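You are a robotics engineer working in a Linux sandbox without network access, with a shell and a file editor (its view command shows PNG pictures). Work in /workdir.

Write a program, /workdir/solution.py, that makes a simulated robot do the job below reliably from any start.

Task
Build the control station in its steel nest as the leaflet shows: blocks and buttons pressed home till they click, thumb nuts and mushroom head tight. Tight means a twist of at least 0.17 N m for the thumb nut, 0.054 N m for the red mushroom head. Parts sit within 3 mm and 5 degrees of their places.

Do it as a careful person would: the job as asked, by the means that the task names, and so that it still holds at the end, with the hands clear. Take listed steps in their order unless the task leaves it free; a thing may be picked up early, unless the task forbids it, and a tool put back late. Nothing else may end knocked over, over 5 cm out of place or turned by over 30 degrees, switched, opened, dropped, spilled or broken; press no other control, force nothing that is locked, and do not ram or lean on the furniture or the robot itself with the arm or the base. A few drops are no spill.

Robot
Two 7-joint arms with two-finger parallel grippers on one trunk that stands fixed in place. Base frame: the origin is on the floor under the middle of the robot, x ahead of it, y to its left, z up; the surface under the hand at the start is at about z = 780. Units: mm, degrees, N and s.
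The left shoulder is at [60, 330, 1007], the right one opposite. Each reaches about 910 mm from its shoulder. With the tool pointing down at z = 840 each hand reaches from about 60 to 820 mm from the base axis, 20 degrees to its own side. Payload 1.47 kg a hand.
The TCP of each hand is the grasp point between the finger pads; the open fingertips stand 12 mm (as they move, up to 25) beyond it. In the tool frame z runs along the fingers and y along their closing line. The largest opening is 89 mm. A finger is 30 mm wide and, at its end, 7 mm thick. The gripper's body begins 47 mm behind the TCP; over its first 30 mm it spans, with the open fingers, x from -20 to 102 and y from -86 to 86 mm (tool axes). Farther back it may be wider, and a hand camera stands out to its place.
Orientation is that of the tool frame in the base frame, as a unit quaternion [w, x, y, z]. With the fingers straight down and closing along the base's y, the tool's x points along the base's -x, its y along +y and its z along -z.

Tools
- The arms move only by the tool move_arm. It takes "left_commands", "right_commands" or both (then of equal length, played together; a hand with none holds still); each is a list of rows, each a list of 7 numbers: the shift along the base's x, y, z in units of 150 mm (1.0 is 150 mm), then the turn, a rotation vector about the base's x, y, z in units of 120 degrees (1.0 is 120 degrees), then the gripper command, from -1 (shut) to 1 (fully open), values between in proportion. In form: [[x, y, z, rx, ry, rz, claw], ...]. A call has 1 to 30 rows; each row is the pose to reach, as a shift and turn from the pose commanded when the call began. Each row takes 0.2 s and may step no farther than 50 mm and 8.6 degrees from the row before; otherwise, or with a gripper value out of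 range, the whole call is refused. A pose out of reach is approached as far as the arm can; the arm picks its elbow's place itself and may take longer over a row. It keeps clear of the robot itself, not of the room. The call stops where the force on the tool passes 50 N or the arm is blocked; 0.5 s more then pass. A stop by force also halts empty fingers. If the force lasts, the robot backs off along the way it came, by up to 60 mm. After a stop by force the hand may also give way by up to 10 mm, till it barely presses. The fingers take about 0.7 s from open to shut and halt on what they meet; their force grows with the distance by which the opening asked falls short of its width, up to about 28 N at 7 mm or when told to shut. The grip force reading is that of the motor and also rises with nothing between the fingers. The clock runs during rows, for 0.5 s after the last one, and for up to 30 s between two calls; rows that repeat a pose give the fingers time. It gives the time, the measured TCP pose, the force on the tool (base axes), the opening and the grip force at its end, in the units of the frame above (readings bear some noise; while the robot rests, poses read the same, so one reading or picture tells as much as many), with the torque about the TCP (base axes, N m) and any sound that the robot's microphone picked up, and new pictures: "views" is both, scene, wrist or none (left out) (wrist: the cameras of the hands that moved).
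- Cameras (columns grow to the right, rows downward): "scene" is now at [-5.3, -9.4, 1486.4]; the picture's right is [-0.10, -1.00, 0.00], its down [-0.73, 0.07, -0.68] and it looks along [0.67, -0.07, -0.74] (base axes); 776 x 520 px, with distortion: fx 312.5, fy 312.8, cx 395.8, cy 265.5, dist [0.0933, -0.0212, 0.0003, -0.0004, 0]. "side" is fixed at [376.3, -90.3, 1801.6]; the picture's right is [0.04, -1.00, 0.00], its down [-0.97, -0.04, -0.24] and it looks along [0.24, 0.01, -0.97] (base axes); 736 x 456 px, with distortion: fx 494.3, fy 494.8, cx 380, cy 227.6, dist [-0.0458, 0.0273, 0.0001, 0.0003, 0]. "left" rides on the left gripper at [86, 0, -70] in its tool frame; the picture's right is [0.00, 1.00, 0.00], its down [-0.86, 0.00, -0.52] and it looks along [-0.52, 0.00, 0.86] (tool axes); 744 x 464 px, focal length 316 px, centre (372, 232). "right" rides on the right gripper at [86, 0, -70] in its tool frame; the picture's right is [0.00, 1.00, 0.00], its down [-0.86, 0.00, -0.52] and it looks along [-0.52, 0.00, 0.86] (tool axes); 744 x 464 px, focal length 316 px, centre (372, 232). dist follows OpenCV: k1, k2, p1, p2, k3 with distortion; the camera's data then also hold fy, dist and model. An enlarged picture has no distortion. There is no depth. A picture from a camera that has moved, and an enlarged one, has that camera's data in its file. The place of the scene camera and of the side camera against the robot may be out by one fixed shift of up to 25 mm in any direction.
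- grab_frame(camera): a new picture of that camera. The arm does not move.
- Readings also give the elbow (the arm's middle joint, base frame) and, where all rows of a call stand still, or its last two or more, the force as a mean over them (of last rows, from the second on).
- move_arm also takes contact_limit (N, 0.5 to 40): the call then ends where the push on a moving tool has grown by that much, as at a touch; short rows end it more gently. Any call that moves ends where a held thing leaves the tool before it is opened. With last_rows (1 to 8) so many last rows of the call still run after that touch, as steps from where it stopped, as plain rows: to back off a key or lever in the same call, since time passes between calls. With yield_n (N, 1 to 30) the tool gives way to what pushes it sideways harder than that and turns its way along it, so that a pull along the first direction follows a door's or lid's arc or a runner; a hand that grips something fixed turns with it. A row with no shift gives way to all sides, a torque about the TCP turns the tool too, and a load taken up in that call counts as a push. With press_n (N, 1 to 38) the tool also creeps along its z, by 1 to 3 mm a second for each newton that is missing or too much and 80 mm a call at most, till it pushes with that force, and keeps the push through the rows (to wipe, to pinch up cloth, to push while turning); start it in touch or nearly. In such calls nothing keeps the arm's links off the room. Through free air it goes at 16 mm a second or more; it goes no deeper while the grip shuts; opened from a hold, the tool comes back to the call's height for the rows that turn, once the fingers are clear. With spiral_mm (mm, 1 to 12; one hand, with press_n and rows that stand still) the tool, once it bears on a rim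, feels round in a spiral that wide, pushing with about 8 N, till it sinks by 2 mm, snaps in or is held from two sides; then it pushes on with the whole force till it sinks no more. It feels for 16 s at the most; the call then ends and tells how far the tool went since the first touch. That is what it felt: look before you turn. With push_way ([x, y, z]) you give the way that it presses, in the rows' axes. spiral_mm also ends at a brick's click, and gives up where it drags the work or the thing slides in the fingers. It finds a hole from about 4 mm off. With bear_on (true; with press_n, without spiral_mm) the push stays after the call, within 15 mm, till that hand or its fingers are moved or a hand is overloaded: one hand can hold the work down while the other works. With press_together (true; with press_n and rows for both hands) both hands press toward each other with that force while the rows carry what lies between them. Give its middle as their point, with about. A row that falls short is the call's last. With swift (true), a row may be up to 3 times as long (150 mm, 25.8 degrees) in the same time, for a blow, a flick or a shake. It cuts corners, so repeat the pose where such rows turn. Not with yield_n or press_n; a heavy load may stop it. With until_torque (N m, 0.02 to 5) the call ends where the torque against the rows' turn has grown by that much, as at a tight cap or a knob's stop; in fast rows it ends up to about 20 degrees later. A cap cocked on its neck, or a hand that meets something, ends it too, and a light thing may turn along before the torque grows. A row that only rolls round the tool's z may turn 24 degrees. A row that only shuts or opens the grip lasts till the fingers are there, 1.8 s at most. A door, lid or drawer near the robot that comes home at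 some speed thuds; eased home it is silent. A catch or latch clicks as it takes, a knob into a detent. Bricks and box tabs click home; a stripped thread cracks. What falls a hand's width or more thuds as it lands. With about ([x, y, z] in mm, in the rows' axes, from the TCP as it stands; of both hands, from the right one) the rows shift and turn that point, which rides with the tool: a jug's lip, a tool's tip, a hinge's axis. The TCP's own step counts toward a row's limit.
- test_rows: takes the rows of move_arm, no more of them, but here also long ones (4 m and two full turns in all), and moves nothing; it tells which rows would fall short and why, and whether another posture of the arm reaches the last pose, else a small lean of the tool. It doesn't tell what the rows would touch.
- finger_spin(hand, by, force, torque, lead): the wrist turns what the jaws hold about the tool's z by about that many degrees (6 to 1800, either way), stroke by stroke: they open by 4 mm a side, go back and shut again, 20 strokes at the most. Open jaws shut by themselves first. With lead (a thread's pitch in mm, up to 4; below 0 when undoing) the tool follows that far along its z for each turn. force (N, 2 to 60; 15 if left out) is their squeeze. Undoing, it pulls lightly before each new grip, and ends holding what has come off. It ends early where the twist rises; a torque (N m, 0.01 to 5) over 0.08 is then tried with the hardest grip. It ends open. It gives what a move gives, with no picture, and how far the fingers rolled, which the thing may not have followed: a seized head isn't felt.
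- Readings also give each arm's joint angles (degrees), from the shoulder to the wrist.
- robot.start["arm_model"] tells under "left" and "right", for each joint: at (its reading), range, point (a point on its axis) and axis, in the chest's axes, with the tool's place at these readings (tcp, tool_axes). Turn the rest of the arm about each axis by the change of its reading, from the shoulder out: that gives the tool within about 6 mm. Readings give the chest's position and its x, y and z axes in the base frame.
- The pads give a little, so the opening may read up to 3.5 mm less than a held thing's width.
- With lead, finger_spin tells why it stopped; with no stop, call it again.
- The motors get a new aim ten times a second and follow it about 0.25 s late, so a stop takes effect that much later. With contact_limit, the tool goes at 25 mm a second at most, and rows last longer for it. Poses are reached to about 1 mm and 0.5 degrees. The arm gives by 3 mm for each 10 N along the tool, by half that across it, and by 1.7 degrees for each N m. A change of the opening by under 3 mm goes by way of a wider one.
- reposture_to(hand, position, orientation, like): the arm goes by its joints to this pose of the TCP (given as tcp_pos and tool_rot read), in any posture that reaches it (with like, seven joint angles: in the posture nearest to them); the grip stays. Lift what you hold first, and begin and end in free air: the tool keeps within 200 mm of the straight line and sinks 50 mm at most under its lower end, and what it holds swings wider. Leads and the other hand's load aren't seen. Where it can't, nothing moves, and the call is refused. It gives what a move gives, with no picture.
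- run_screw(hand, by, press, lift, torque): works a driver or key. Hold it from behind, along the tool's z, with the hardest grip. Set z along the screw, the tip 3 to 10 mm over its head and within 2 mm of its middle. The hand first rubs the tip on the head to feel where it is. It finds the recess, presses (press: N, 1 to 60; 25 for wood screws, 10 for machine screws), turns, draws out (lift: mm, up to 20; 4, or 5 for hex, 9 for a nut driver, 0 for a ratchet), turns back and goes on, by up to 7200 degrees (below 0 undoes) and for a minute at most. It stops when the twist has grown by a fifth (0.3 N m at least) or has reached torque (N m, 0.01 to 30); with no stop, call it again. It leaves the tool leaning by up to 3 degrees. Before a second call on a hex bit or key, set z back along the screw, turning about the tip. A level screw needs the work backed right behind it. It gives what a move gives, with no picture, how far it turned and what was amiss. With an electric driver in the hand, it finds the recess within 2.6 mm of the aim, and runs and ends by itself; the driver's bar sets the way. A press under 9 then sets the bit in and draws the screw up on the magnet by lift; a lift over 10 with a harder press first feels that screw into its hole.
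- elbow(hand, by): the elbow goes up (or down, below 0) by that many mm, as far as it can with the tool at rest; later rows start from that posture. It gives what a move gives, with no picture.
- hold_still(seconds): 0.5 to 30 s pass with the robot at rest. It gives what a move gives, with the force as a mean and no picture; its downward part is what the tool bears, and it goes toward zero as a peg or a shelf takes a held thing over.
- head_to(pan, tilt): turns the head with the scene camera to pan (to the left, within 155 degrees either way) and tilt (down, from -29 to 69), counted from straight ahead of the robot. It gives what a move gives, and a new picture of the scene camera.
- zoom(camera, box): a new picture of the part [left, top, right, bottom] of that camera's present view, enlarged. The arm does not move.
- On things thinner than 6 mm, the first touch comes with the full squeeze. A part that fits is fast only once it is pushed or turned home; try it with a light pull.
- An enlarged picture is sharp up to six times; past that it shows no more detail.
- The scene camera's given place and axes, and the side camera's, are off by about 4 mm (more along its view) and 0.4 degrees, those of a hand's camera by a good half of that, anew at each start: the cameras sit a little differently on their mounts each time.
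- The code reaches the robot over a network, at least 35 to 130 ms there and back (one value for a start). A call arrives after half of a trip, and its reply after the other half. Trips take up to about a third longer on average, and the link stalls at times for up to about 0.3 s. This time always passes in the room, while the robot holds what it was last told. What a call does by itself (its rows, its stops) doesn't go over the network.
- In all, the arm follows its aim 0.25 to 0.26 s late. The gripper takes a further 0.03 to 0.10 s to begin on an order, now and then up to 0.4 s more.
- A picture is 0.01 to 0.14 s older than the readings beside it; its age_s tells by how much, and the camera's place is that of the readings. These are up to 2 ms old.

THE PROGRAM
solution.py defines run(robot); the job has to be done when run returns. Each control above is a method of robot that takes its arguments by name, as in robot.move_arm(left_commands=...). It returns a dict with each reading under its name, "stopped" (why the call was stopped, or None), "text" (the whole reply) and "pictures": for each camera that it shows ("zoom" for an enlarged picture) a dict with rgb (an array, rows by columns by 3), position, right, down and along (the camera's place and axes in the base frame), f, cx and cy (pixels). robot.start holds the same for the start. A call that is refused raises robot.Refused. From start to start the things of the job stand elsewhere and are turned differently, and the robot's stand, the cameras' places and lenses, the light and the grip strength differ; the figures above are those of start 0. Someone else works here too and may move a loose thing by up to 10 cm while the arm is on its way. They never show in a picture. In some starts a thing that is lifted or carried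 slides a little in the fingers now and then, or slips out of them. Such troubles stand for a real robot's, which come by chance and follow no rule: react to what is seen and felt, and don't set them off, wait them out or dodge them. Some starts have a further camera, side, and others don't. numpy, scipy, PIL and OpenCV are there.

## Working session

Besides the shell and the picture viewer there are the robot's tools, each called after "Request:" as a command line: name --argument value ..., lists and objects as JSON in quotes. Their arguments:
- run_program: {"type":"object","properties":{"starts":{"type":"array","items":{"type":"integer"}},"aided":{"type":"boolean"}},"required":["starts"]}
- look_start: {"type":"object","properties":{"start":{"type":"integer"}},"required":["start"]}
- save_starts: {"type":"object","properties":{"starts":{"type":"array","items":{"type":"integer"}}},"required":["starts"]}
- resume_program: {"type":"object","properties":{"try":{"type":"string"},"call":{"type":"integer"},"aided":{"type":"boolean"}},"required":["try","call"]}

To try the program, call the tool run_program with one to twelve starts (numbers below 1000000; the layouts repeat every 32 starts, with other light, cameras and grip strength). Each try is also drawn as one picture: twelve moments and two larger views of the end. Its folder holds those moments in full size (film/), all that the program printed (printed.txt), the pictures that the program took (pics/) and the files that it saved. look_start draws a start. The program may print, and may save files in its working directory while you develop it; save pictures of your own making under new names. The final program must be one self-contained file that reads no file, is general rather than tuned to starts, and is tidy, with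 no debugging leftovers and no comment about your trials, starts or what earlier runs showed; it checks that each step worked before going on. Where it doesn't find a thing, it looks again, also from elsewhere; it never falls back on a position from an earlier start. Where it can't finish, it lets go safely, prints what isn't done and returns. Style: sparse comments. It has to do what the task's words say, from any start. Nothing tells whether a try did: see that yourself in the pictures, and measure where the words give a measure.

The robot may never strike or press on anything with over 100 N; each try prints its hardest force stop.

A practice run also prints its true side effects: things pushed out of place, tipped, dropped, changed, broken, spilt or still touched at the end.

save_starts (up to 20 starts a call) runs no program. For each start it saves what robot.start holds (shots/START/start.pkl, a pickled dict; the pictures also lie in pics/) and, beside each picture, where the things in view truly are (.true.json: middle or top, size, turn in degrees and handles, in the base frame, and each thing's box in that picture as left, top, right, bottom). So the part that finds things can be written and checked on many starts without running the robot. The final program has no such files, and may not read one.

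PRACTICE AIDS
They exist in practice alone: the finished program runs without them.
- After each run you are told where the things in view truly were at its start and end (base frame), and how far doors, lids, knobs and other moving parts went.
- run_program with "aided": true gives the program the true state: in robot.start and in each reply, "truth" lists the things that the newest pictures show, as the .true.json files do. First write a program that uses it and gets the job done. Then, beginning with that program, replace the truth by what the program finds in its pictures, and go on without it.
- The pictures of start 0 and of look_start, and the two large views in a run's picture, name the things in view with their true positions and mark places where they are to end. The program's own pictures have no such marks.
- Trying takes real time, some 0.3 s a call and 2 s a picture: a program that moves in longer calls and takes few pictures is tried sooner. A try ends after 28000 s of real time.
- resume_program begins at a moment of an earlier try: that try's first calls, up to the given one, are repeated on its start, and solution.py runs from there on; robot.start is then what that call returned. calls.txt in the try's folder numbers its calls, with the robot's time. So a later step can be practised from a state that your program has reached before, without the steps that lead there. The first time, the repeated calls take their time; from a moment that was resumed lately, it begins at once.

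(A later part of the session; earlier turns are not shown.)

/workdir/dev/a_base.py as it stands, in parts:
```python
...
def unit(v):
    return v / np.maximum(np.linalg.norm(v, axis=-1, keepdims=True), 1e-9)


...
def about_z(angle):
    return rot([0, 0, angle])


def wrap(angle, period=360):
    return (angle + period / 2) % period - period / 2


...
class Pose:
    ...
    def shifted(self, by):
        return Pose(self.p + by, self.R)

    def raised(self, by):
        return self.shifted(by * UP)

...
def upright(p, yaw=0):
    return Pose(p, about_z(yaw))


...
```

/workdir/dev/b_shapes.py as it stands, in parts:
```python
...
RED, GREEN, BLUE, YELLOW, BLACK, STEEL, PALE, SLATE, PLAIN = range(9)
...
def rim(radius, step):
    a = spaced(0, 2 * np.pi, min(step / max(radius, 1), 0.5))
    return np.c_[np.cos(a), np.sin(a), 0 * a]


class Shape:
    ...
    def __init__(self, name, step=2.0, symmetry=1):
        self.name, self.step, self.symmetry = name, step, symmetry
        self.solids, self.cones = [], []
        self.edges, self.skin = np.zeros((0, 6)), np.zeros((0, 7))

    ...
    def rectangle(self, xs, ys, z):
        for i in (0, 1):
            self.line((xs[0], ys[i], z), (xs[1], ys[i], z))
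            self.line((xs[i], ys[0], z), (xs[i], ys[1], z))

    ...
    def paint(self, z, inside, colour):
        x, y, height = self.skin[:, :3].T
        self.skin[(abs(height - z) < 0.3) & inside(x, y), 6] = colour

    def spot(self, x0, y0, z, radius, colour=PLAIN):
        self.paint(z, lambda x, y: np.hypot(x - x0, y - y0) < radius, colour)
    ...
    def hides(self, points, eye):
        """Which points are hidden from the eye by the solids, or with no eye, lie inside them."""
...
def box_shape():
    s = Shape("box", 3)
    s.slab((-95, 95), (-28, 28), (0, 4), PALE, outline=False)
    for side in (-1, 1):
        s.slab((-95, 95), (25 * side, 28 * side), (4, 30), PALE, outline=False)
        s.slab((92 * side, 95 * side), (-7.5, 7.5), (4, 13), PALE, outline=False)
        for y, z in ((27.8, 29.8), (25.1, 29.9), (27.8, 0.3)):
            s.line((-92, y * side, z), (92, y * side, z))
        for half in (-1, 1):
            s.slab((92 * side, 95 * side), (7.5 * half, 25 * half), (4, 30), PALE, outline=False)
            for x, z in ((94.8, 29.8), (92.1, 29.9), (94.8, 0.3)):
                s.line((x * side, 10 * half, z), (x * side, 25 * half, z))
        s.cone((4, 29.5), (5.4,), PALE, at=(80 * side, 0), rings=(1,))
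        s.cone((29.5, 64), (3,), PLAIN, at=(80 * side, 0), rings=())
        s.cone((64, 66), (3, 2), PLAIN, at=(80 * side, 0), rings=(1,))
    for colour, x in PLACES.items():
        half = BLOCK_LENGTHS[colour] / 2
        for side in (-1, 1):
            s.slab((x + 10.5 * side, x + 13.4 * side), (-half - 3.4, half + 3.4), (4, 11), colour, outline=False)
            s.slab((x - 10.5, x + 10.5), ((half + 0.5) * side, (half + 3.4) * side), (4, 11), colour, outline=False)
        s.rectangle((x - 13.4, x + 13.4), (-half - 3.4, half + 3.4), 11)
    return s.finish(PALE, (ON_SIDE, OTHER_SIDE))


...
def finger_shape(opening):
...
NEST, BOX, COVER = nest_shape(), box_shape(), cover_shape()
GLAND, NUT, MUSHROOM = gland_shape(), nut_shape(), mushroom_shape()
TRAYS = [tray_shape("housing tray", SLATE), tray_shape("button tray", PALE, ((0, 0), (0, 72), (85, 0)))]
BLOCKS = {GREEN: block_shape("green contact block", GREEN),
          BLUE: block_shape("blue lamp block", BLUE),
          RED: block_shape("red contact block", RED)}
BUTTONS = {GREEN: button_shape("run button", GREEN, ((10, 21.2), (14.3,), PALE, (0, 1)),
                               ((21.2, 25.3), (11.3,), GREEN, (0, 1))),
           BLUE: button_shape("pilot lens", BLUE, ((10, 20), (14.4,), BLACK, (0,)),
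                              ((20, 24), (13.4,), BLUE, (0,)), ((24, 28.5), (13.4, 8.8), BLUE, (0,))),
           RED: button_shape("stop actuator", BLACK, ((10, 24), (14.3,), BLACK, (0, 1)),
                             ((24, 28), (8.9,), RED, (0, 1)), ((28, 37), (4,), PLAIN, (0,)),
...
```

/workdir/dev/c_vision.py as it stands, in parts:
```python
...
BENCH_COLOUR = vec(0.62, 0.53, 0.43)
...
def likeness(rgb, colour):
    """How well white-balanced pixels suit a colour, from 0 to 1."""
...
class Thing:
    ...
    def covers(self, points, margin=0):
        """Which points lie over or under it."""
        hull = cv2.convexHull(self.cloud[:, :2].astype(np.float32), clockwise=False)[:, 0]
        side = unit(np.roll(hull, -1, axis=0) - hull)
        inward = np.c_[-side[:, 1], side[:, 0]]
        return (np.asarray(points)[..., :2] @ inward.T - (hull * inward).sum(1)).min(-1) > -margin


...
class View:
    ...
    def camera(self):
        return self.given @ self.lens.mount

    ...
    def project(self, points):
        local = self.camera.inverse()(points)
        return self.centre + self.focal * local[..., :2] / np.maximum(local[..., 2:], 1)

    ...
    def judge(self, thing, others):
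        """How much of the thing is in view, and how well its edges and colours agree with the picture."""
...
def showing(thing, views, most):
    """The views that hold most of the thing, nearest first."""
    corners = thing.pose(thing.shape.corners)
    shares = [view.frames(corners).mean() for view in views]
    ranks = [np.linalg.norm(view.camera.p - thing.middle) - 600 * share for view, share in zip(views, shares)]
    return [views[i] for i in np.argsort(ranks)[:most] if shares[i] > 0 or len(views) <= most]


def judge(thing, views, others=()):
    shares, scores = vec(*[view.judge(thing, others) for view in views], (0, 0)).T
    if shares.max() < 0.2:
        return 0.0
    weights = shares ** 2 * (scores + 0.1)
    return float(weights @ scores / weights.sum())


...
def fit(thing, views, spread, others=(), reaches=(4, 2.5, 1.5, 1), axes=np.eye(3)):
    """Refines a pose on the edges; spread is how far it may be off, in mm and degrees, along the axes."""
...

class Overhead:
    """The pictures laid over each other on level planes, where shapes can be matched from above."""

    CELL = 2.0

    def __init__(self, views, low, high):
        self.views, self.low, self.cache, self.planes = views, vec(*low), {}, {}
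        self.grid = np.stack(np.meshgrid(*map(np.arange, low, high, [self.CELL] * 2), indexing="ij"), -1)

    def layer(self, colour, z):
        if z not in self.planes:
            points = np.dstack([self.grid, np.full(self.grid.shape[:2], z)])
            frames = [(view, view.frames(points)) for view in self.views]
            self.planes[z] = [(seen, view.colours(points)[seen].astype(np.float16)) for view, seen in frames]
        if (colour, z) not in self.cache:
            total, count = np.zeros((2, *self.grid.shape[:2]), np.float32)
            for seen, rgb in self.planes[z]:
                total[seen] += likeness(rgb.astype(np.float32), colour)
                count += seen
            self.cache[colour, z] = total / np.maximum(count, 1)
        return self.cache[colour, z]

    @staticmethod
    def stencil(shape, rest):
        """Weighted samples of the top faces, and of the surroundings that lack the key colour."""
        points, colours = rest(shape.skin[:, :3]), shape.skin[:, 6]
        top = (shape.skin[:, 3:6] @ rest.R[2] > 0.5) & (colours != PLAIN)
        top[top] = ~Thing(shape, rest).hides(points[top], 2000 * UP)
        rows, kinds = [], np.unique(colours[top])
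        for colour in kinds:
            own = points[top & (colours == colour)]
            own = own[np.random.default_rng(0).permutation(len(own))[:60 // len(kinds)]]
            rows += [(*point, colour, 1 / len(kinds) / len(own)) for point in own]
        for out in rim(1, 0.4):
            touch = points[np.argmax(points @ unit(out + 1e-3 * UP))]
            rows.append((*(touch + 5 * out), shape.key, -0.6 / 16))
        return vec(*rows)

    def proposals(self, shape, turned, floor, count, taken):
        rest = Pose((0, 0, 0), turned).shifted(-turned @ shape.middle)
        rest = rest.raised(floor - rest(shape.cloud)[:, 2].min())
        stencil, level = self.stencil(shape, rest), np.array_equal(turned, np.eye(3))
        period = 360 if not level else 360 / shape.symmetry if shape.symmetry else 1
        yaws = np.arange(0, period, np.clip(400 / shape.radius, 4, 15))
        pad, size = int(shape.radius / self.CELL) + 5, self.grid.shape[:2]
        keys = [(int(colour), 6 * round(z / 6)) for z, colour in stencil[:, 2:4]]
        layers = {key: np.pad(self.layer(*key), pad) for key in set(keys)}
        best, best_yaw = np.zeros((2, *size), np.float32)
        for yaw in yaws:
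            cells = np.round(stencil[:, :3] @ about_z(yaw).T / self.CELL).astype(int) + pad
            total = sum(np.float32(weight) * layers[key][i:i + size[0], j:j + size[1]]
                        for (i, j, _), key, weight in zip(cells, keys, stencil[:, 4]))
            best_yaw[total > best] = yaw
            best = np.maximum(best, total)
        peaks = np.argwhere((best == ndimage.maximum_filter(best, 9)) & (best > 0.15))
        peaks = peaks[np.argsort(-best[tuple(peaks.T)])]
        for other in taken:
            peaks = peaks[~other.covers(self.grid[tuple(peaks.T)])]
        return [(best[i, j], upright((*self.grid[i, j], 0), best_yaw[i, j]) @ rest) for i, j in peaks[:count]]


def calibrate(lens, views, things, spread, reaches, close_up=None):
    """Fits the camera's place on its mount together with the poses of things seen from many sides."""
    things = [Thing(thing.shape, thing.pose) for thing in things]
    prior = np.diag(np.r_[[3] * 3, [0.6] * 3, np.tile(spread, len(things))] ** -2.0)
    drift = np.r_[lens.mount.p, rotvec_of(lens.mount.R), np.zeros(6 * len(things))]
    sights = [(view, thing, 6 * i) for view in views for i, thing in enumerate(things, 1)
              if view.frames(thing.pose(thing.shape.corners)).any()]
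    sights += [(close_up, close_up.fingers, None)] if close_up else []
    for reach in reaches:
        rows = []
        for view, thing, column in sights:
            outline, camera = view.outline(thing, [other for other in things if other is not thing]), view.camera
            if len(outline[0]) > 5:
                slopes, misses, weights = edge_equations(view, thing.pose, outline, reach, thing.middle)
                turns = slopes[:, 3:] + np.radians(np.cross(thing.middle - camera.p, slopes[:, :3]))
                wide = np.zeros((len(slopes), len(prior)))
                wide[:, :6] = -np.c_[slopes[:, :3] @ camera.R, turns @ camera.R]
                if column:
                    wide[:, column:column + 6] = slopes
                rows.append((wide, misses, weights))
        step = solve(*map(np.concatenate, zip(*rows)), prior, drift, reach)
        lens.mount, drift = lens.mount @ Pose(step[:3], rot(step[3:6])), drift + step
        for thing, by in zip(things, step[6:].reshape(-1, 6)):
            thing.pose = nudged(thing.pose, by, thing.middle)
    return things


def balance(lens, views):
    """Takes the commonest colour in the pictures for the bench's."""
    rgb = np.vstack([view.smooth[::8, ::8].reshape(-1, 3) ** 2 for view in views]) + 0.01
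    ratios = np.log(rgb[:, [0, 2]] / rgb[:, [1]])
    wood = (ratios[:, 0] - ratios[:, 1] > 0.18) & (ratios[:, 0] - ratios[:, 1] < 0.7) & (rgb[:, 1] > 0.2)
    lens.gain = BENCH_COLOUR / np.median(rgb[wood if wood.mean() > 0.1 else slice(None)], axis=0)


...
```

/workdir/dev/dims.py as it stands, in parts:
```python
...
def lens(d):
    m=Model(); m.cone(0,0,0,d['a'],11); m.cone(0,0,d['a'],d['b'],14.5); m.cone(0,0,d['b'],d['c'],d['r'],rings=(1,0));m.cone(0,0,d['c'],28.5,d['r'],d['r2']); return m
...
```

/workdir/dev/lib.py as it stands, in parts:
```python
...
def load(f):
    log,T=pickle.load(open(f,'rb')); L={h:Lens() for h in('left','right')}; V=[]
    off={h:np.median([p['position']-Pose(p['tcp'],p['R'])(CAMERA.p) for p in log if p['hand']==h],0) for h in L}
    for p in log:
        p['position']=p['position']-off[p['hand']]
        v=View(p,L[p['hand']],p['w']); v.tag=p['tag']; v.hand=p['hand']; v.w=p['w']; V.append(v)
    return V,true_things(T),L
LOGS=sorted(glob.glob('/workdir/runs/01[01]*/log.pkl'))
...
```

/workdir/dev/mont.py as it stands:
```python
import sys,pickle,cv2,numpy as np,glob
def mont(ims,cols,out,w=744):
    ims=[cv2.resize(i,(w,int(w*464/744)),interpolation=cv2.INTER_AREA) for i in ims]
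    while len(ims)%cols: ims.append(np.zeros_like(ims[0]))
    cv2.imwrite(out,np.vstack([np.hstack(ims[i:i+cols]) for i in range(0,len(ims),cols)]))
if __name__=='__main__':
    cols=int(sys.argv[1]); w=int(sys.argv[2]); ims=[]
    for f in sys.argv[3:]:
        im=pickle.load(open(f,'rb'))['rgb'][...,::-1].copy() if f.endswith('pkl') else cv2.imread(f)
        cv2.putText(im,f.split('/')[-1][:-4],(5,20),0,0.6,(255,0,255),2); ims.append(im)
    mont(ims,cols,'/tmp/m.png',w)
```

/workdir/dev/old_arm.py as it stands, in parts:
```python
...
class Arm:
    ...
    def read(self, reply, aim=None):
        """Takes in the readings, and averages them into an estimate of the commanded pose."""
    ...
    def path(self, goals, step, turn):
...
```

View /tmp/m.png

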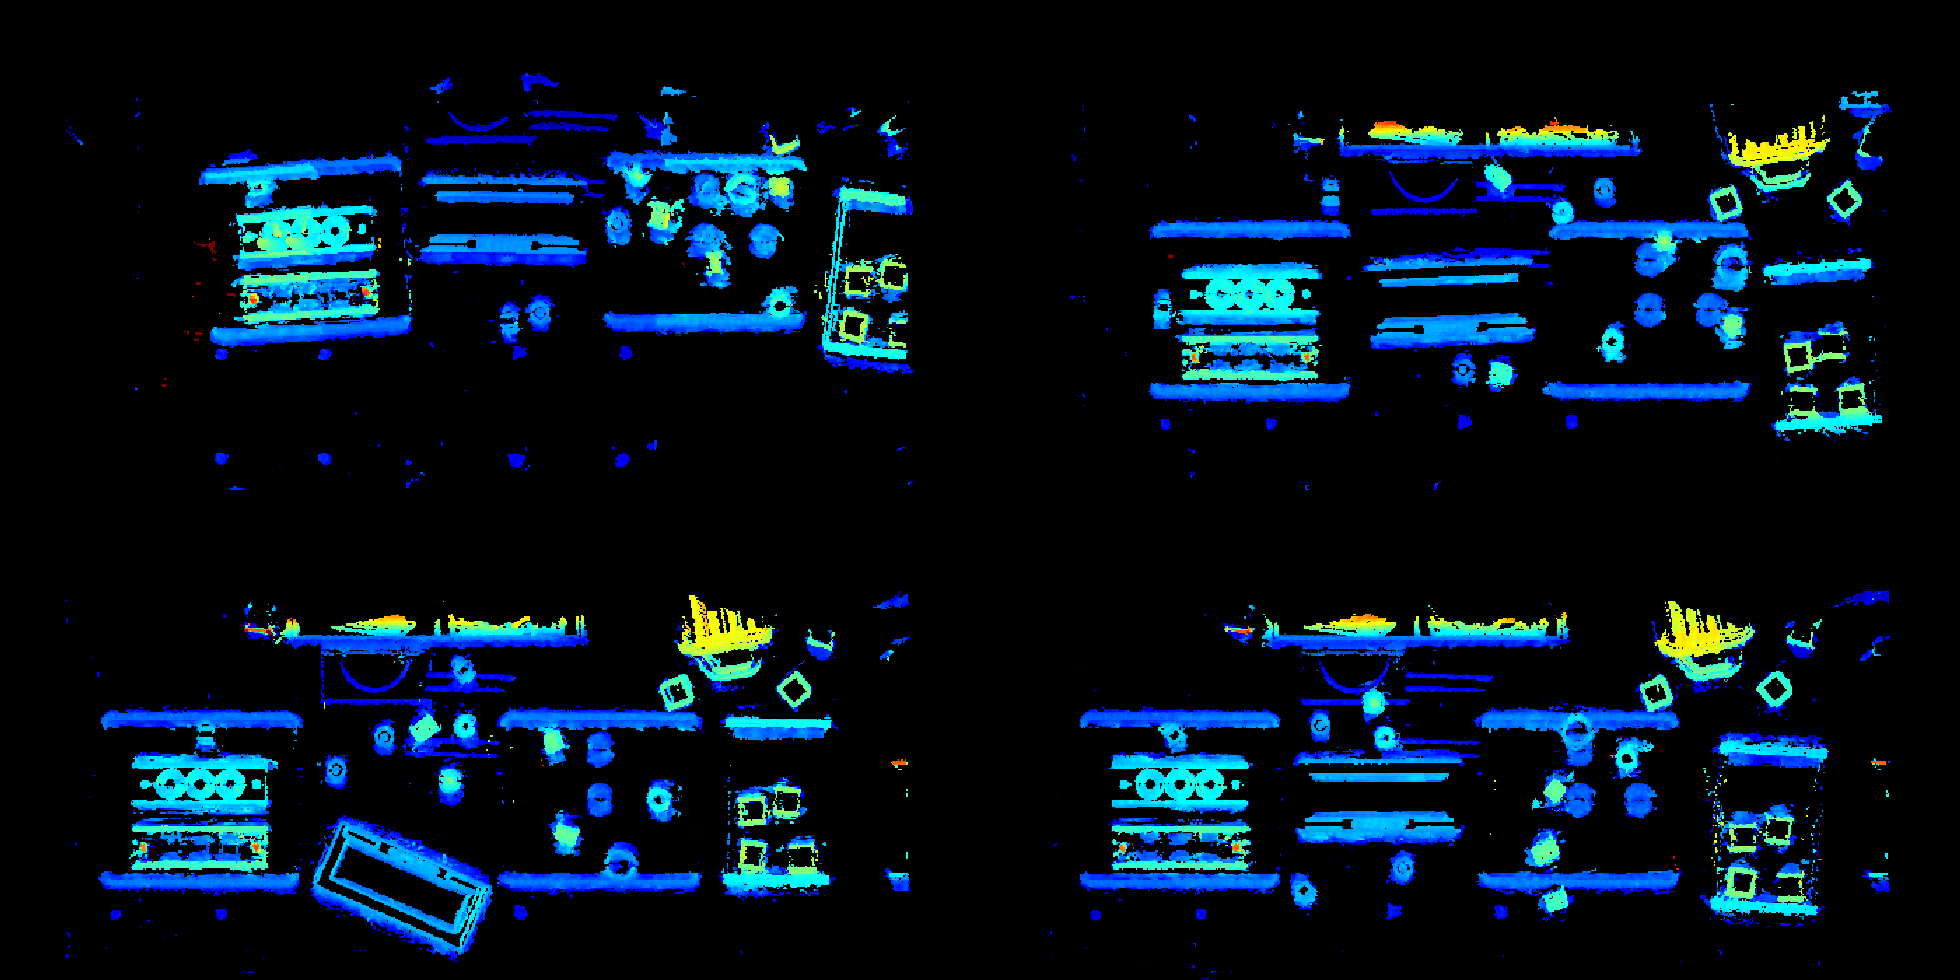

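```bash
cd /workdir; python3 - <<'E'
s=open('dev/c_vision.py').read()
old=s[s.index("class Overhead:"):s.index("def calibrate(")]
new='''class Overhead:
    """The pictures laid over each other on level planes, where shapes can be matched from above."""

    CELL = 2.0

    def __init__(self, views, low, high):
        self.views, self.layers, self.planes = views, {}, {}
        self.grid = np.stack(np.meshgrid(*map(np.arange, low, high, [self.CELL] * 2), indexing="ij"), -1)

    def layer(self, colour, z):
        if z not in self.planes:
            points = np.dstack([self.grid, np.full(self.grid.shape[:2], z)])
            frames = [(view, view.frames(points)) for view in self.views]
            self.planes[z] = [(seen, view.colours(points)[seen].astype(np.float16)) for view, seen in frames]
        if (colour, z) not in self.layers:
            total, count = np.zeros((2, *self.grid.shape[:2]), np.float32)
            for seen, rgb in self.planes[z]:
                total[seen] += likeness(rgb.astype(np.float32), colour)
                count += seen
            self.layers[colour, z] = total / np.maximum(count, 1)
        return self.layers[colour, z]

    @staticmethod
    def stencil(shape, rest):
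        """Samples of the top faces, colour by colour, and last of the surroundings."""
        points, colours = rest(shape.skin[:, :3]), shape.skin[:, 6]
        top = (shape.skin[:, 3:6] @ rest.R[2] > 0.5) & (colours != PLAIN)
        top[top] = ~Thing(shape, rest).hides(points[top], 2000 * UP)
        groups = [(int(colour), points[top & (colours == colour)]) for colour in np.unique(colours[top])]
        groups = [(colour, own[np.random.default_rng(0).permutation(len(own))[:60 // len(groups)]])
                  for colour, own in groups if len(own) > 0.08 * top.sum() or colour in shape.marks]
        outward = rim(1, 0.3)
        border = points[np.argmax(points @ (outward + 0.3 * UP).T, axis=0)]
        return groups + [(shape.key, border + 6 * outward)]

    def proposals(self, shape, turned, floor, count, taken=()):
        rest = Pose((0, 0, 0), turned).shifted(-turned @ shape.middle)
        rest = rest.raised(floor - rest(shape.cloud)[:, 2].min())
        period = 360 if rest.tilt > 1 else 360 / shape.symmetry if shape.symmetry else 1
        pad, size = int(shape.radius / self.CELL) + 6, self.grid.shape[:2]
        groups = [(points, [(colour, 6 * round(z / 6)) for z in points[:, 2]])
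                  for colour, points in self.stencil(shape, rest)]
        layers = {key: np.pad(self.layer(*key), pad) for key in {key for _, keys in groups for key in keys}}
        best, best_yaw = np.zeros((2, *size), np.float32)
        for yaw in np.arange(0, period, np.clip(400 / shape.radius, 4, 15)):
            means = []
            for points, keys in groups:
                cells = np.round(points @ about_z(yaw).T / self.CELL).astype(int) + pad
                means.append(sum(layers[key][i:i + size[0], j:j + size[1]]
                                 for (i, j, _), key in zip(cells, keys)) / len(keys))
            total = np.prod(means[:-1], axis=0) ** (1 / len(means[:-1])) * (1 - 0.9 * means[-1])
            best_yaw[total > best] = yaw
            best = np.maximum(best, total)
        peaks = np.argwhere((best == ndimage.maximum_filter(best, 9)) & (best > 0.1))
        peaks = peaks[np.argsort(-best[tuple(peaks.T)])]
        for other in taken:
            peaks = peaks[~other.covers(self.grid[tuple(peaks.T)])]
        poses = []
        for i, j in peaks:
            pose = upright((*self.grid[i, j], 0), best_yaw[i, j]) @ rest
            if len(poses) < count and all(np.linalg.norm(pose.p - other.p) > 8 for other in poses):
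                poses.append(pose)
        return poses


'''
s=s.replace(old,new)
old=s[s.index("def balance("):]
new='''def calibrate_on_fingers(lens, close_up):
    trials = []
    for shift in product((-4, 0, 4), repeat=3):
        lens.mount = Pose(shift)
        calibrate(lens, [], [], (), (3, 2, 1.5, 1), close_up)
        trials.append((close_up.judge(close_up.fingers, ())[1], lens.mount))
    score, lens.mount = max(trials, key=lambda trial: trial[0])
    return score


def balance(lens, views):
    """Takes the commonest colour in the pictures for the bench's."""
    rgb = np.vstack([view.smooth[::8, ::8].reshape(-1, 3) ** 2 for view in views]) + 0.01
    ratios = np.log(rgb[:, [0, 2]] / rgb[:, [1]])
    wood = (ratios[:, 0] - ratios[:, 1] > 0.18) & (ratios[:, 0] - ratios[:, 1] < 0.7) & (rgb[:, 1] > 0.2)
    lens.gain = BENCH_COLOUR / np.median(rgb[wood if wood.mean() > 0.1 else slice(None)], axis=0)


def stereo_points(first, second):
    """Points on the edges in the scene, from two views side by side."""
    base = second.camera.p - first.camera.p
    across = unit(base)
    down = unit(np.cross(first.camera.R[:, 2], across))
    axes, focal, depths = np.c_[across, down, np.cross(across, down)], 0.7 * first.focal, 176
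    corners = first.rays(vec(*product((0, 1), (0, 1))) * first.size) @ axes
    corners = focal * corners[:, :2] / corners[:, 2:]
    centre = vec(depths, 0) - corners.min(0)
    matrix = np.array([[focal, 0, centre[0]], [0, focal, centre[1]], [0, 0, 1]])
    size = tuple(int(v) for v in centre + corners.max(0))
    left, right = [cv2.warpPerspective(view.rgb, matrix @ axes.T @ view.camera.R @ np.linalg.inv(view.matrix), size)
                   for view in (first, second)]
    disparity = cv2.StereoSGBM_create(16, depths - 16, 5, 600, 2400, 1, 31, 12, 100, 2).compute(left, right) / 16
    filled = [cv2.erode((image.max(2) > 0).astype(np.uint8), np.ones((9, 9))) for image in (left, right)]
    grey = cv2.GaussianBlur(left.astype(np.float32), (0, 0), 1)
    textured = abs(cv2.Sobel(grey, cv2.CV_32F, 1, 0)).max(2) > 24
    v, u = np.nonzero(textured & (disparity > 16) & (filled[0] > 0))
    d = disparity[v, u]
    both = filled[1][v, (u - d).astype(int).clip(0)] > 0
    rays = np.c_[u, v, np.ones(len(u))] @ np.linalg.inv(matrix).T @ axes.T
    return (first.camera.p + rays * (focal * np.linalg.norm(base) / d)[:, None])[both]


def solid_points(views, floor):
    """Stereo points over the floor from pairs of views, thinned, and kept where most views show an edge."""
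    points = np.vstack([stereo_points(*pair) for pair in zip(views[::2], views[1::2])])
    cells, counts = np.unique(np.round(points[points[:, 2] > floor] / 4), axis=0, return_counts=True)
    points = 4 * cells[counts > 3]
    votes = np.zeros(len(points))
    for view in views:
        framed = view.frames(points)
        contrast = cv2.morphologyEx(view.smooth, cv2.MORPH_GRADIENT, np.ones((7, 7))).max(2)
        u, v = view.project(points[framed]).round().astype(int).T
        votes[framed] += np.where(contrast[v, u] > 0.04, 1, -2)
    return points[votes > 0]
'''
s=s.replace(old,new)
open('dev/c_vision.py','w').write(s)
s=open('dev/b_shapes.py').read()
s=s.replace('''        self.solids, self.cones = [], []
''','''        self.solids, self.cones, self.marks = [], [], set()
''').replace('''        self.skin[(abs(height - z) < 0.3) & inside(x, y), 6] = colour
''','''        self.skin[(abs(height - z) < 0.3) & inside(x, y), 6] = colour
        self.marks.add(colour)
''')
s=s.replace('''        s.rectangle((x - 13.4, x + 13.4), (-half - 3.4, half + 3.4), 11)
''','''        s.rectangle((x - 13.4, x + 13.4), (-half - 3.4, half + 3.4), 11)
        s.marks.add(colour)
''')
open('dev/b_shapes.py','w').write(s)
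E
cat > /tmp/t6.py <<'E'
import sys; sys.path.insert(0,'/workdir/dev')
from lib import *
M=pickle.load(open('/workdir/dev/mounts.pkl','rb'))
for f in LOGS[int(sys.argv[1]):int(sys.argv[2])]:
    V,T,L=load(f); S=[v for v in V if v.tag=='survey']; print(f)
    for h in L:
        fv=[v for v in V if v.hand==h and v.tag=='finger'][0]; fv.fingers=Thing(finger_shape(89),fv.tool)
        balance(L[h],[v for v in S if v.hand==h]); calibrate_on_fingers(L[h],fv)
    t0=time.time(); O=Overhead(S,(330,-560),(900,660)); found=[]
    for shape,n in [(NEST,1),(COVER,1),(BOX,1),(TRAYS[0],1),(TRAYS[1],1),(MUSHROOM,1),*[(b,1) for b in BLOCKS.values()],*[(b,1) for b in BUTTONS.values()],(NUT,2),(GLAND,2)]:
        t1=time.time(); big=[t for t in found if t.shape not in TRAYS]
        P=O.proposals(shape,np.eye(3),780 if shape in TRAYS+[NEST] else 782,3+2*n,[] if shape in TRAYS else big); t2=time.time(); out=[]
        for s,p in enumerate(P):
            th=Thing(shape,p); th=fit(th,showing(th,S,4 if shape.radius<50 else 8),(4,4,2,1,1,10),big,(5,3,2))
            tt=[t for t in T if t.shape is shape]; t=min(tt,key=lambda t:np.linalg.norm(t.middle-th.middle)) if tt else th
            out.append((th.score,s,th,np.linalg.norm(t.middle-th.middle),wrap(t.pose.yaw-th.pose.yaw,360/shape.symmetry) if shape.symmetry else 0))
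        out.sort(key=lambda o:-o[0]); found+=[o[2] for o in out[:n]]
        print('%-20s'%shape.name,' | '.join('%.2f #%d d%.1f y%.0f'%(o[0],o[1],o[3],o[4]) for o in out[:n+2]),'t %.1f %.1f'%(t2-t1,time.time()-t2))
    print(time.time()-t0)
E
export OMP_NUM_THREADS=1; python3 /tmp/t6.py 0 3 > /tmp/o1 & python3 /tmp/t6.py 3 7 > /tmp/o2; wait; cat /tmp/o1 /tmp/o2
```

```text
/workdir/runs/010_start3/log.pkl
nest                 0.83 #0 d0.7 y-0 | 0.48 #1 d20.1 y1 | 0.11 #2 d36.1 y18 t 4.4 0.8
cover                0.75 #0 d0.8 y0 | 0.07 #4 d29.5 y-1 | 0.07 #3 d226.9 y171 t 2.7 0.9
box                  0.72 #0 d0.8 y-0 | 0.30 #2 d23.4 y-0 | 0.23 #1 d24.0 y-0 t 4.0 2.0
housing tray         0.58 #0 d3.0 y-1 | 0.09 #1 d46.4 y-74 | 0.08 #3 d42.3 y18 t 0.6 1.7
button tray          0.30 #1 d3.8 y175 | 0.27 #0 d6.7 y175 | 0.10 #3 d27.0 y-97 t 1.2 1.4
mushroom head        0.84 #0 d1.8 y0 | 0.34 #1 d224.6 y0 | 0.24 #2 d578.5 y0 t 0.0 0.4
green contact block  0.79 #0 d0.5 y0 | 0.17 #4 d304.5 y61 | 0.09 #2 d158.6 y15 t 1.2 0.6
blue lamp block      0.66 #0 d0.4 y-1 | 0.24 #4 d370.0 y-41 | 0.23 #3 d378.4 y-29 t 0.5 0.6
red contact block    0.74 #0 d0.5 y-0 | 0.18 #1 d350.0 y-81 | 0.09 #4 d379.6 y-84 t 0.3 0.5
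run button           0.52 #0 d1.6 y0 | 0.10 #1 d185.9 y0 | 0.06 #3 d339.3 y0 t 0.2 0.4
pilot lens           0.68 #0 d1.1 y0 | 0.22 #2 d365.1 y0 | 0.20 #3 d376.3 y0 t 0.2 0.5
stop actuator        0.68 #0 d0.8 y0 | 0.15 #3 d369.3 y0 | 0.12 #1 d391.8 y0 t 0.0 0.5
thumb nut            0.91 #0 d1.3 y0 | 0.79 #1 d0.4 y0 | 0.40 #2 d316.0 y0 | 0.22 #4 d377.3 y0 t 0.1 0.5
gland                0.81 #0 d1.4 y0 | 0.64 #2 d2.8 y-6 | 0.11 #4 d220.6 y34 | 0.10 #5 d377.3 y-68 t 0.7 0.7
27.443201541900635
/workdir/runs/011_start0/log.pkl
nest                 0.82 #0 d0.9 y0 | 0.04 #1 d195.9 y-167 | 0.02 #2 d327.6 y-107 t 3.4 0.8
cover                0.58 #0 d1.6 y-0 | 0.10 #1 d28.8 y-0 | 0.02 #3 d76.2 y29 t 2.4 0.8
box                  0.53 #0 d2.0 y-0 | 0.15 #2 d24.3 y-1 | 0.13 #1 d24.3 y4 t 4.2 2.4
housing tray         0.31 #2 d7.8 y-4 | 0.23 #0 d8.4 y-5 | 0.15 #1 d25.0 y-87 t 0.7 1.6
button tray          0.27 #0 d5.8 y-5 | 0.18 #1 d33.0 y92 | 0.10 #2 d31.8 y-94 t 1.1 1.2
mushroom head        0.85 #0 d3.9 y0 | 0.36 #1 d251.6 y0 | 0.14 #2 d120.3 y0 t 0.0 0.3
green contact block  0.74 #0 d2.7 y-0 | 0.12 #1 d113.6 y-83 | 0.05 #2 d318.8 y-53 t 1.0 0.3
blue lamp block      0.53 #0 d1.3 y0 | 0.03 #1 d16.2 y14 | 0.03 #2 d191.5 y-36 t 0.4 0.4
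red contact block    0.38 #0 d4.8 y-2 | 0.12 #3 d65.1 y-83 | 0.05 #1 d320.9 y45 t 0.2 0.6
run button           0.58 #0 d2.9 y0 | 0.10 #1 d428.3 y0 | 0.05 #2 d145.0 y0 t 0.2 0.3
pilot lens           0.48 #0 d4.3 y0 | 0.06 #1 d326.9 y0 t 0.1 0.1
stop actuator        0.68 #0 d2.4 y0 | 0.04 #3 d151.4 y0 | 0.02 #1 d137.1 y0 t 0.0 0.3
thumb nut            0.87 #0 d3.8 y0 | 0.75 #1 d3.3 y0 | 0.19 #6 d272.6 y0 | 0.18 #3 d263.1 y0 t 0.1 0.5
gland                0.57 #1 d1.0 y1 | 0.40 #0 d4.1 y5 | 0.20 #6 d197.1 y94 | 0.19 #4 d619.5 y-66 t 0.5 0.4
24.357479572296143
/workdir/runs/011_start1/log.pkl
nest                 0.74 #0 d1.7 y-0 | 0.07 #4 d255.6 y28 | 0.05 #3 d199.3 y-164 t 3.0 0.7
cover                0.62 #0 d3.5 y-0 | 0.13 #2 d20.5 y0 | 0.08 #1 d484.2 y-15 t 2.2 0.7
box                  0.50 #0 d3.7 y-0 | 0.25 #1 d21.4 y0 | 0.13 #2 d20.6 y5 t 3.4 2.4
housing tray         0.49 #0 d2.9 y-1 | 0.33 #4 d30.8 y90 | 0.30 #3 d8.9 y-4 t 0.8 1.4
button tray          0.31 #0 d5.5 y-4 | 0.17 #4 d28.1 y90 | 0.09 #3 d34.8 y-93 t 0.9 1.1
mushroom head        0.85 #0 d1.7 y0 | 0.28 #3 d599.1 y0 | 0.23 #1 d219.7 y0 t 0.0 0.3
green contact block  0.74 #0 d2.6 y-0 | 0.17 #4 d350.2 y71 | 0.07 #3 d166.4 y-17 t 0.9 0.5
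blue lamp block      0.59 #0 d1.7 y-1 | 0.20 #4 d335.0 y68 | 0.20 #1 d332.6 y61 t 0.4 0.3
red contact block    0.85 #1 d2.9 y1 | 0.12 #0 d130.5 y-4 | 0.04 #4 d553.5 y43 t 0.2 0.4
run button           0.67 #0 d3.2 y0 | 0.12 #4 d331.3 y0 | 0.09 #1 d307.9 y0 t 0.1 0.4
pilot lens           0.25 #0 d4.7 y0 | 0.20 #1 d342.0 y0 | 0.19 #2 d364.8 y0 t 0.1 0.3
stop actuator        0.63 #0 d1.4 y0 | 0.17 #3 d349.7 y0 | 0.13 #2 d265.1 y0 t 0.0 0.6
thumb nut            0.77 #0 d1.0 y0 | 0.62 #1 d1.7 y0 | 0.27 #4 d118.6 y0 | 0.17 #2 d393.1 y0 t 0.1 0.6
gland                0.56 #2 d5.4 y1 | 0.43 #4 d2.8 y-175 | 0.28 #3 d730.2 y-4 | 0.25 #6 d566.3 y171 t 0.5 0.6
23.09980869293213
/workdir/runs/011_start11/log.pkl
nest                 0.78 #0 d2.3 y-0 | 0.05 #3 d286.2 y-158 | 0.04 #4 d302.4 y-86 t 4.6 0.9
cover                0.70 #0 d3.9 y0 | 0.07 #3 d485.9 y-11 | 0.07 #4 d25.8 y-6 t 2.6 0.6
box                  0.65 #0 d4.2 y-0 | 0.26 #1 d22.6 y0 | 0.26 #2 d21.1 y0 t 3.9 2.4
housing tray         0.52 #0 d4.2 y1 | 0.24 #3 d27.2 y90 | 0.11 #4 d28.5 y90 t 0.7 1.5
button tray          0.27 #0 d6.2 y-5 | 0.10 #3 d31.0 y-93 | 0.08 #2 d22.5 y158 t 1.3 1.2
mushroom head        0.84 #0 d4.1 y0 | 0.35 #1 d190.9 y0 | 0.24 #4 d625.9 y0 t 0.0 0.4
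green contact block  0.72 #0 d2.7 y-0 | 0.17 #3 d326.2 y25 | 0.08 #2 d141.4 y-22 t 1.1 0.5
blue lamp block      0.65 #0 d4.2 y1 | 0.22 #1 d352.9 y65 | 0.18 #3 d366.2 y8 t 0.4 0.5
red contact block    0.38 #3 d1.7 y12 | 0.17 #0 d217.9 y-4 | 0.08 #2 d191.4 y-11 t 0.3 0.5
run button           0.53 #0 d3.8 y0 | 0.12 #1 d352.8 y0 | 0.06 #2 d534.4 y0 t 0.2 0.4
pilot lens           0.53 #0 d5.7 y0 | 0.25 #1 d418.0 y0 | 0.24 #4 d434.5 y0 t 0.2 0.5
stop actuator        0.62 #0 d6.6 y0 | 0.17 #3 d232.1 y0 | 0.11 #1 d274.6 y0 t 0.0 0.5
thumb nut            0.82 #1 d0.9 y0 | 0.76 #0 d6.8 y0 | 0.45 #2 d220.7 y0 | 0.38 #4 d242.0 y0 t 0.1 0.5
gland                0.46 #1 d3.4 y-179 | 0.22 #5 d112.7 y-140 | 0.13 #6 d99.8 y127 | 0.13 #3 d120.5 y-52 t 0.6 0.6
27.016440391540527
/workdir/runs/011_start14/log.pkl
nest                 0.76 #0 d0.9 y0 | 0.05 #3 d194.0 y-163 | 0.05 #2 d172.5 y-166 t 3.3 0.7
cover                0.76 #0 d0.6 y-0 | 0.15 #4 d29.0 y-0 | 0.08 #2 d484.3 y-11 t 2.5 0.6
box                  0.66 #0 d1.3 y-0 | 0.26 #1 d23.3 y0 | 0.21 #2 d23.7 y1 t 3.5 2.9
housing tray         0.52 #0 d2.6 y-1 | 0.36 #1 d5.8 y-4 | 0.09 #2 d31.8 y13 t 0.8 1.5
button tray          0.38 #1 d4.1 y-5 | 0.30 #0 d4.3 y176 | 0.10 #2 d36.3 y18 t 1.0 1.1
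mushroom head        0.87 #0 d2.6 y0 | 0.38 #1 d323.2 y0 | 0.20 #3 d506.5 y0 t 0.0 0.3
green contact block  0.60 #0 d2.1 y-1 | 0.18 #3 d419.5 y66 | 0.09 #2 d226.5 y20 t 1.0 0.5
blue lamp block      0.24 #0 d2.4 y-68 | 0.24 #1 d368.9 y36 | 0.18 #2 d375.2 y5 t 0.4 0.4
red contact block    0.74 #0 d4.3 y-1 | 0.19 #1 d332.4 y-20 | 0.10 #4 d435.0 y-23 t 0.3 0.5
run button           0.68 #0 d3.0 y0 | 0.08 #1 d300.5 y0 | 0.05 #3 d464.2 y0 t 0.2 0.4
pilot lens           0.57 #0 d0.3 y0 | 0.28 #1 d503.5 y0 | 0.23 #3 d520.0 y0 t 0.2 0.4
stop actuator        0.74 #0 d0.6 y0 | 0.16 #3 d106.3 y0 | 0.11 #1 d156.2 y0 t 0.0 0.5
thumb nut            0.89 #1 d1.2 y0 | 0.87 #0 d0.8 y0 | 0.44 #3 d204.9 y0 | 0.31 #4 d272.7 y0 t 0.1 0.5
gland                0.71 #0 d0.9 y-0 | 0.47 #2 d0.9 y12 | 0.20 #6 d330.0 y49 | 0.14 #5 d461.8 y130 t 0.5 0.6
24.581258535385132
/workdir/runs/011_start5/log.pkl
nest                 0.80 #0 d0.8 y-1 | 0.09 #2 d41.5 y-29 | 0.07 #1 d36.6 y-29 t 3.0 0.6
cover                0.73 #0 d0.8 y0 | 0.11 #1 d494.2 y-5 | 0.07 #2 d500.1 y14 t 2.4 0.5
box                  0.67 #0 d0.7 y0 | 0.26 #1 d23.1 y0 | 0.16 #2 d23.6 y0 t 3.3 1.9
housing tray         0.60 #0 d2.0 y-1 | 0.36 #2 d6.4 y-3 | 0.17 #4 d28.4 y88 t 0.7 1.4
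button tray          0.37 #0 d3.7 y178 | 0.17 #4 d28.7 y87 | 0.16 #1 d36.3 y-4 t 1.0 1.1
mushroom head        0.85 #0 d1.4 y0 | 0.36 #2 d340.7 y0 | 0.19 #3 d191.5 y0 t 0.0 0.3
green contact block  0.71 #0 d0.9 y-1 | 0.17 #2 d431.3 y-43 | 0.16 #1 d363.0 y51 t 0.9 0.4
blue lamp block      0.60 #0 d1.1 y-0 | 0.33 #4 d345.7 y-40 | 0.29 #2 d342.5 y66 t 0.4 0.2
red contact block    0.80 #1 d0.4 y-0 | 0.13 #0 d218.1 y30 | 0.06 #3 d443.1 y30 t 0.3 0.3
run button           0.56 #0 d1.9 y0 | 0.15 #2 d462.3 y0 | 0.10 #1 d438.3 y0 t 0.2 0.4
pilot lens           0.61 #1 d2.8 y0 | 0.37 #0 d447.1 y0 | 0.26 #2 d418.4 y0 t 0.2 0.3
stop actuator        0.70 #0 d1.3 y0 | 0.16 #2 d242.6 y0 | 0.11 #3 d69.1 y0 t 0.0 0.4
thumb nut            0.86 #1 d0.9 y0 | 0.82 #0 d1.1 y0 | 0.29 #5 d356.3 y0 | 0.24 #2 d380.9 y0 t 0.1 0.5
gland                0.64 #0 d1.8 y-1 | 0.53 #2 d4.6 y-9 | 0.18 #1 d247.3 y47 | 0.12 #4 d217.9 y-28 t 0.6 0.6
21.907026767730713
/workdir/runs/011_start8/log.pkl
nest                 0.82 #0 d1.1 y0 | 0.06 #1 d65.2 y-32 | 0.06 #2 d306.6 y-108 t 3.1 0.7
cover                0.77 #0 d0.7 y0 | 0.13 #4 d18.5 y0 | 0.07 #2 d502.0 y-11 t 2.5 0.7
box                  0.58 #0 d1.5 y0 | 0.21 #1 d23.1 y0 | 0.15 #2 d23.1 y5 t 3.4 2.9
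housing tray         0.51 #0 d3.0 y1 | 0.36 #4 d31.2 y-90 | 0.20 #1 d25.1 y-90 t 0.8 1.8
button tray          0.26 #0 d4.4 y175 | 0.10 #1 d21.5 y-90 | 0.08 #3 d39.4 y154 t 1.2 1.5
mushroom head        0.77 #0 d0.3 y0 | 0.32 #1 d300.6 y0 | 0.16 #3 d532.6 y0 t 0.0 0.5
green contact block  0.26 #0 d1.4 y65 | 0.12 #2 d274.2 y-86 | 0.05 #1 d414.6 y-38 t 1.0 0.5
blue lamp block      0.60 #0 d0.3 y1 | 0.19 #1 d362.9 y63 | 0.16 #2 d338.0 y64 t 0.4 0.4
red contact block    0.68 #0 d1.1 y1 | 0.12 #1 d78.2 y-58 | 0.06 #3 d182.9 y-59 t 0.2 0.4
run button           0.67 #0 d0.5 y0 | 0.11 #1 d389.9 y0 | 0.05 #2 d568.5 y0 t 0.1 0.4
pilot lens           0.52 #0 d0.7 y0 | 0.22 #2 d304.8 y0 | 0.19 #3 d350.6 y0 t 0.1 0.5
stop actuator        0.66 #0 d0.5 y0 | 0.13 #2 d139.0 y0 | 0.12 #1 d330.7 y0 t 0.0 0.5
thumb nut            0.83 #0 d1.3 y0 | 0.35 #3 d209.4 y0 | 0.19 #1 d304.6 y0 | 0.19 #4 d237.2 y0 t 0.1 0.5
gland                0.58 #0 d1.1 y3 | 0.43 #3 d3.8 y10 | 0.24 #1 d637.8 y83 | 0.22 #6 d251.5 y-176 t 0.6 0.7
25.652303457260132
```

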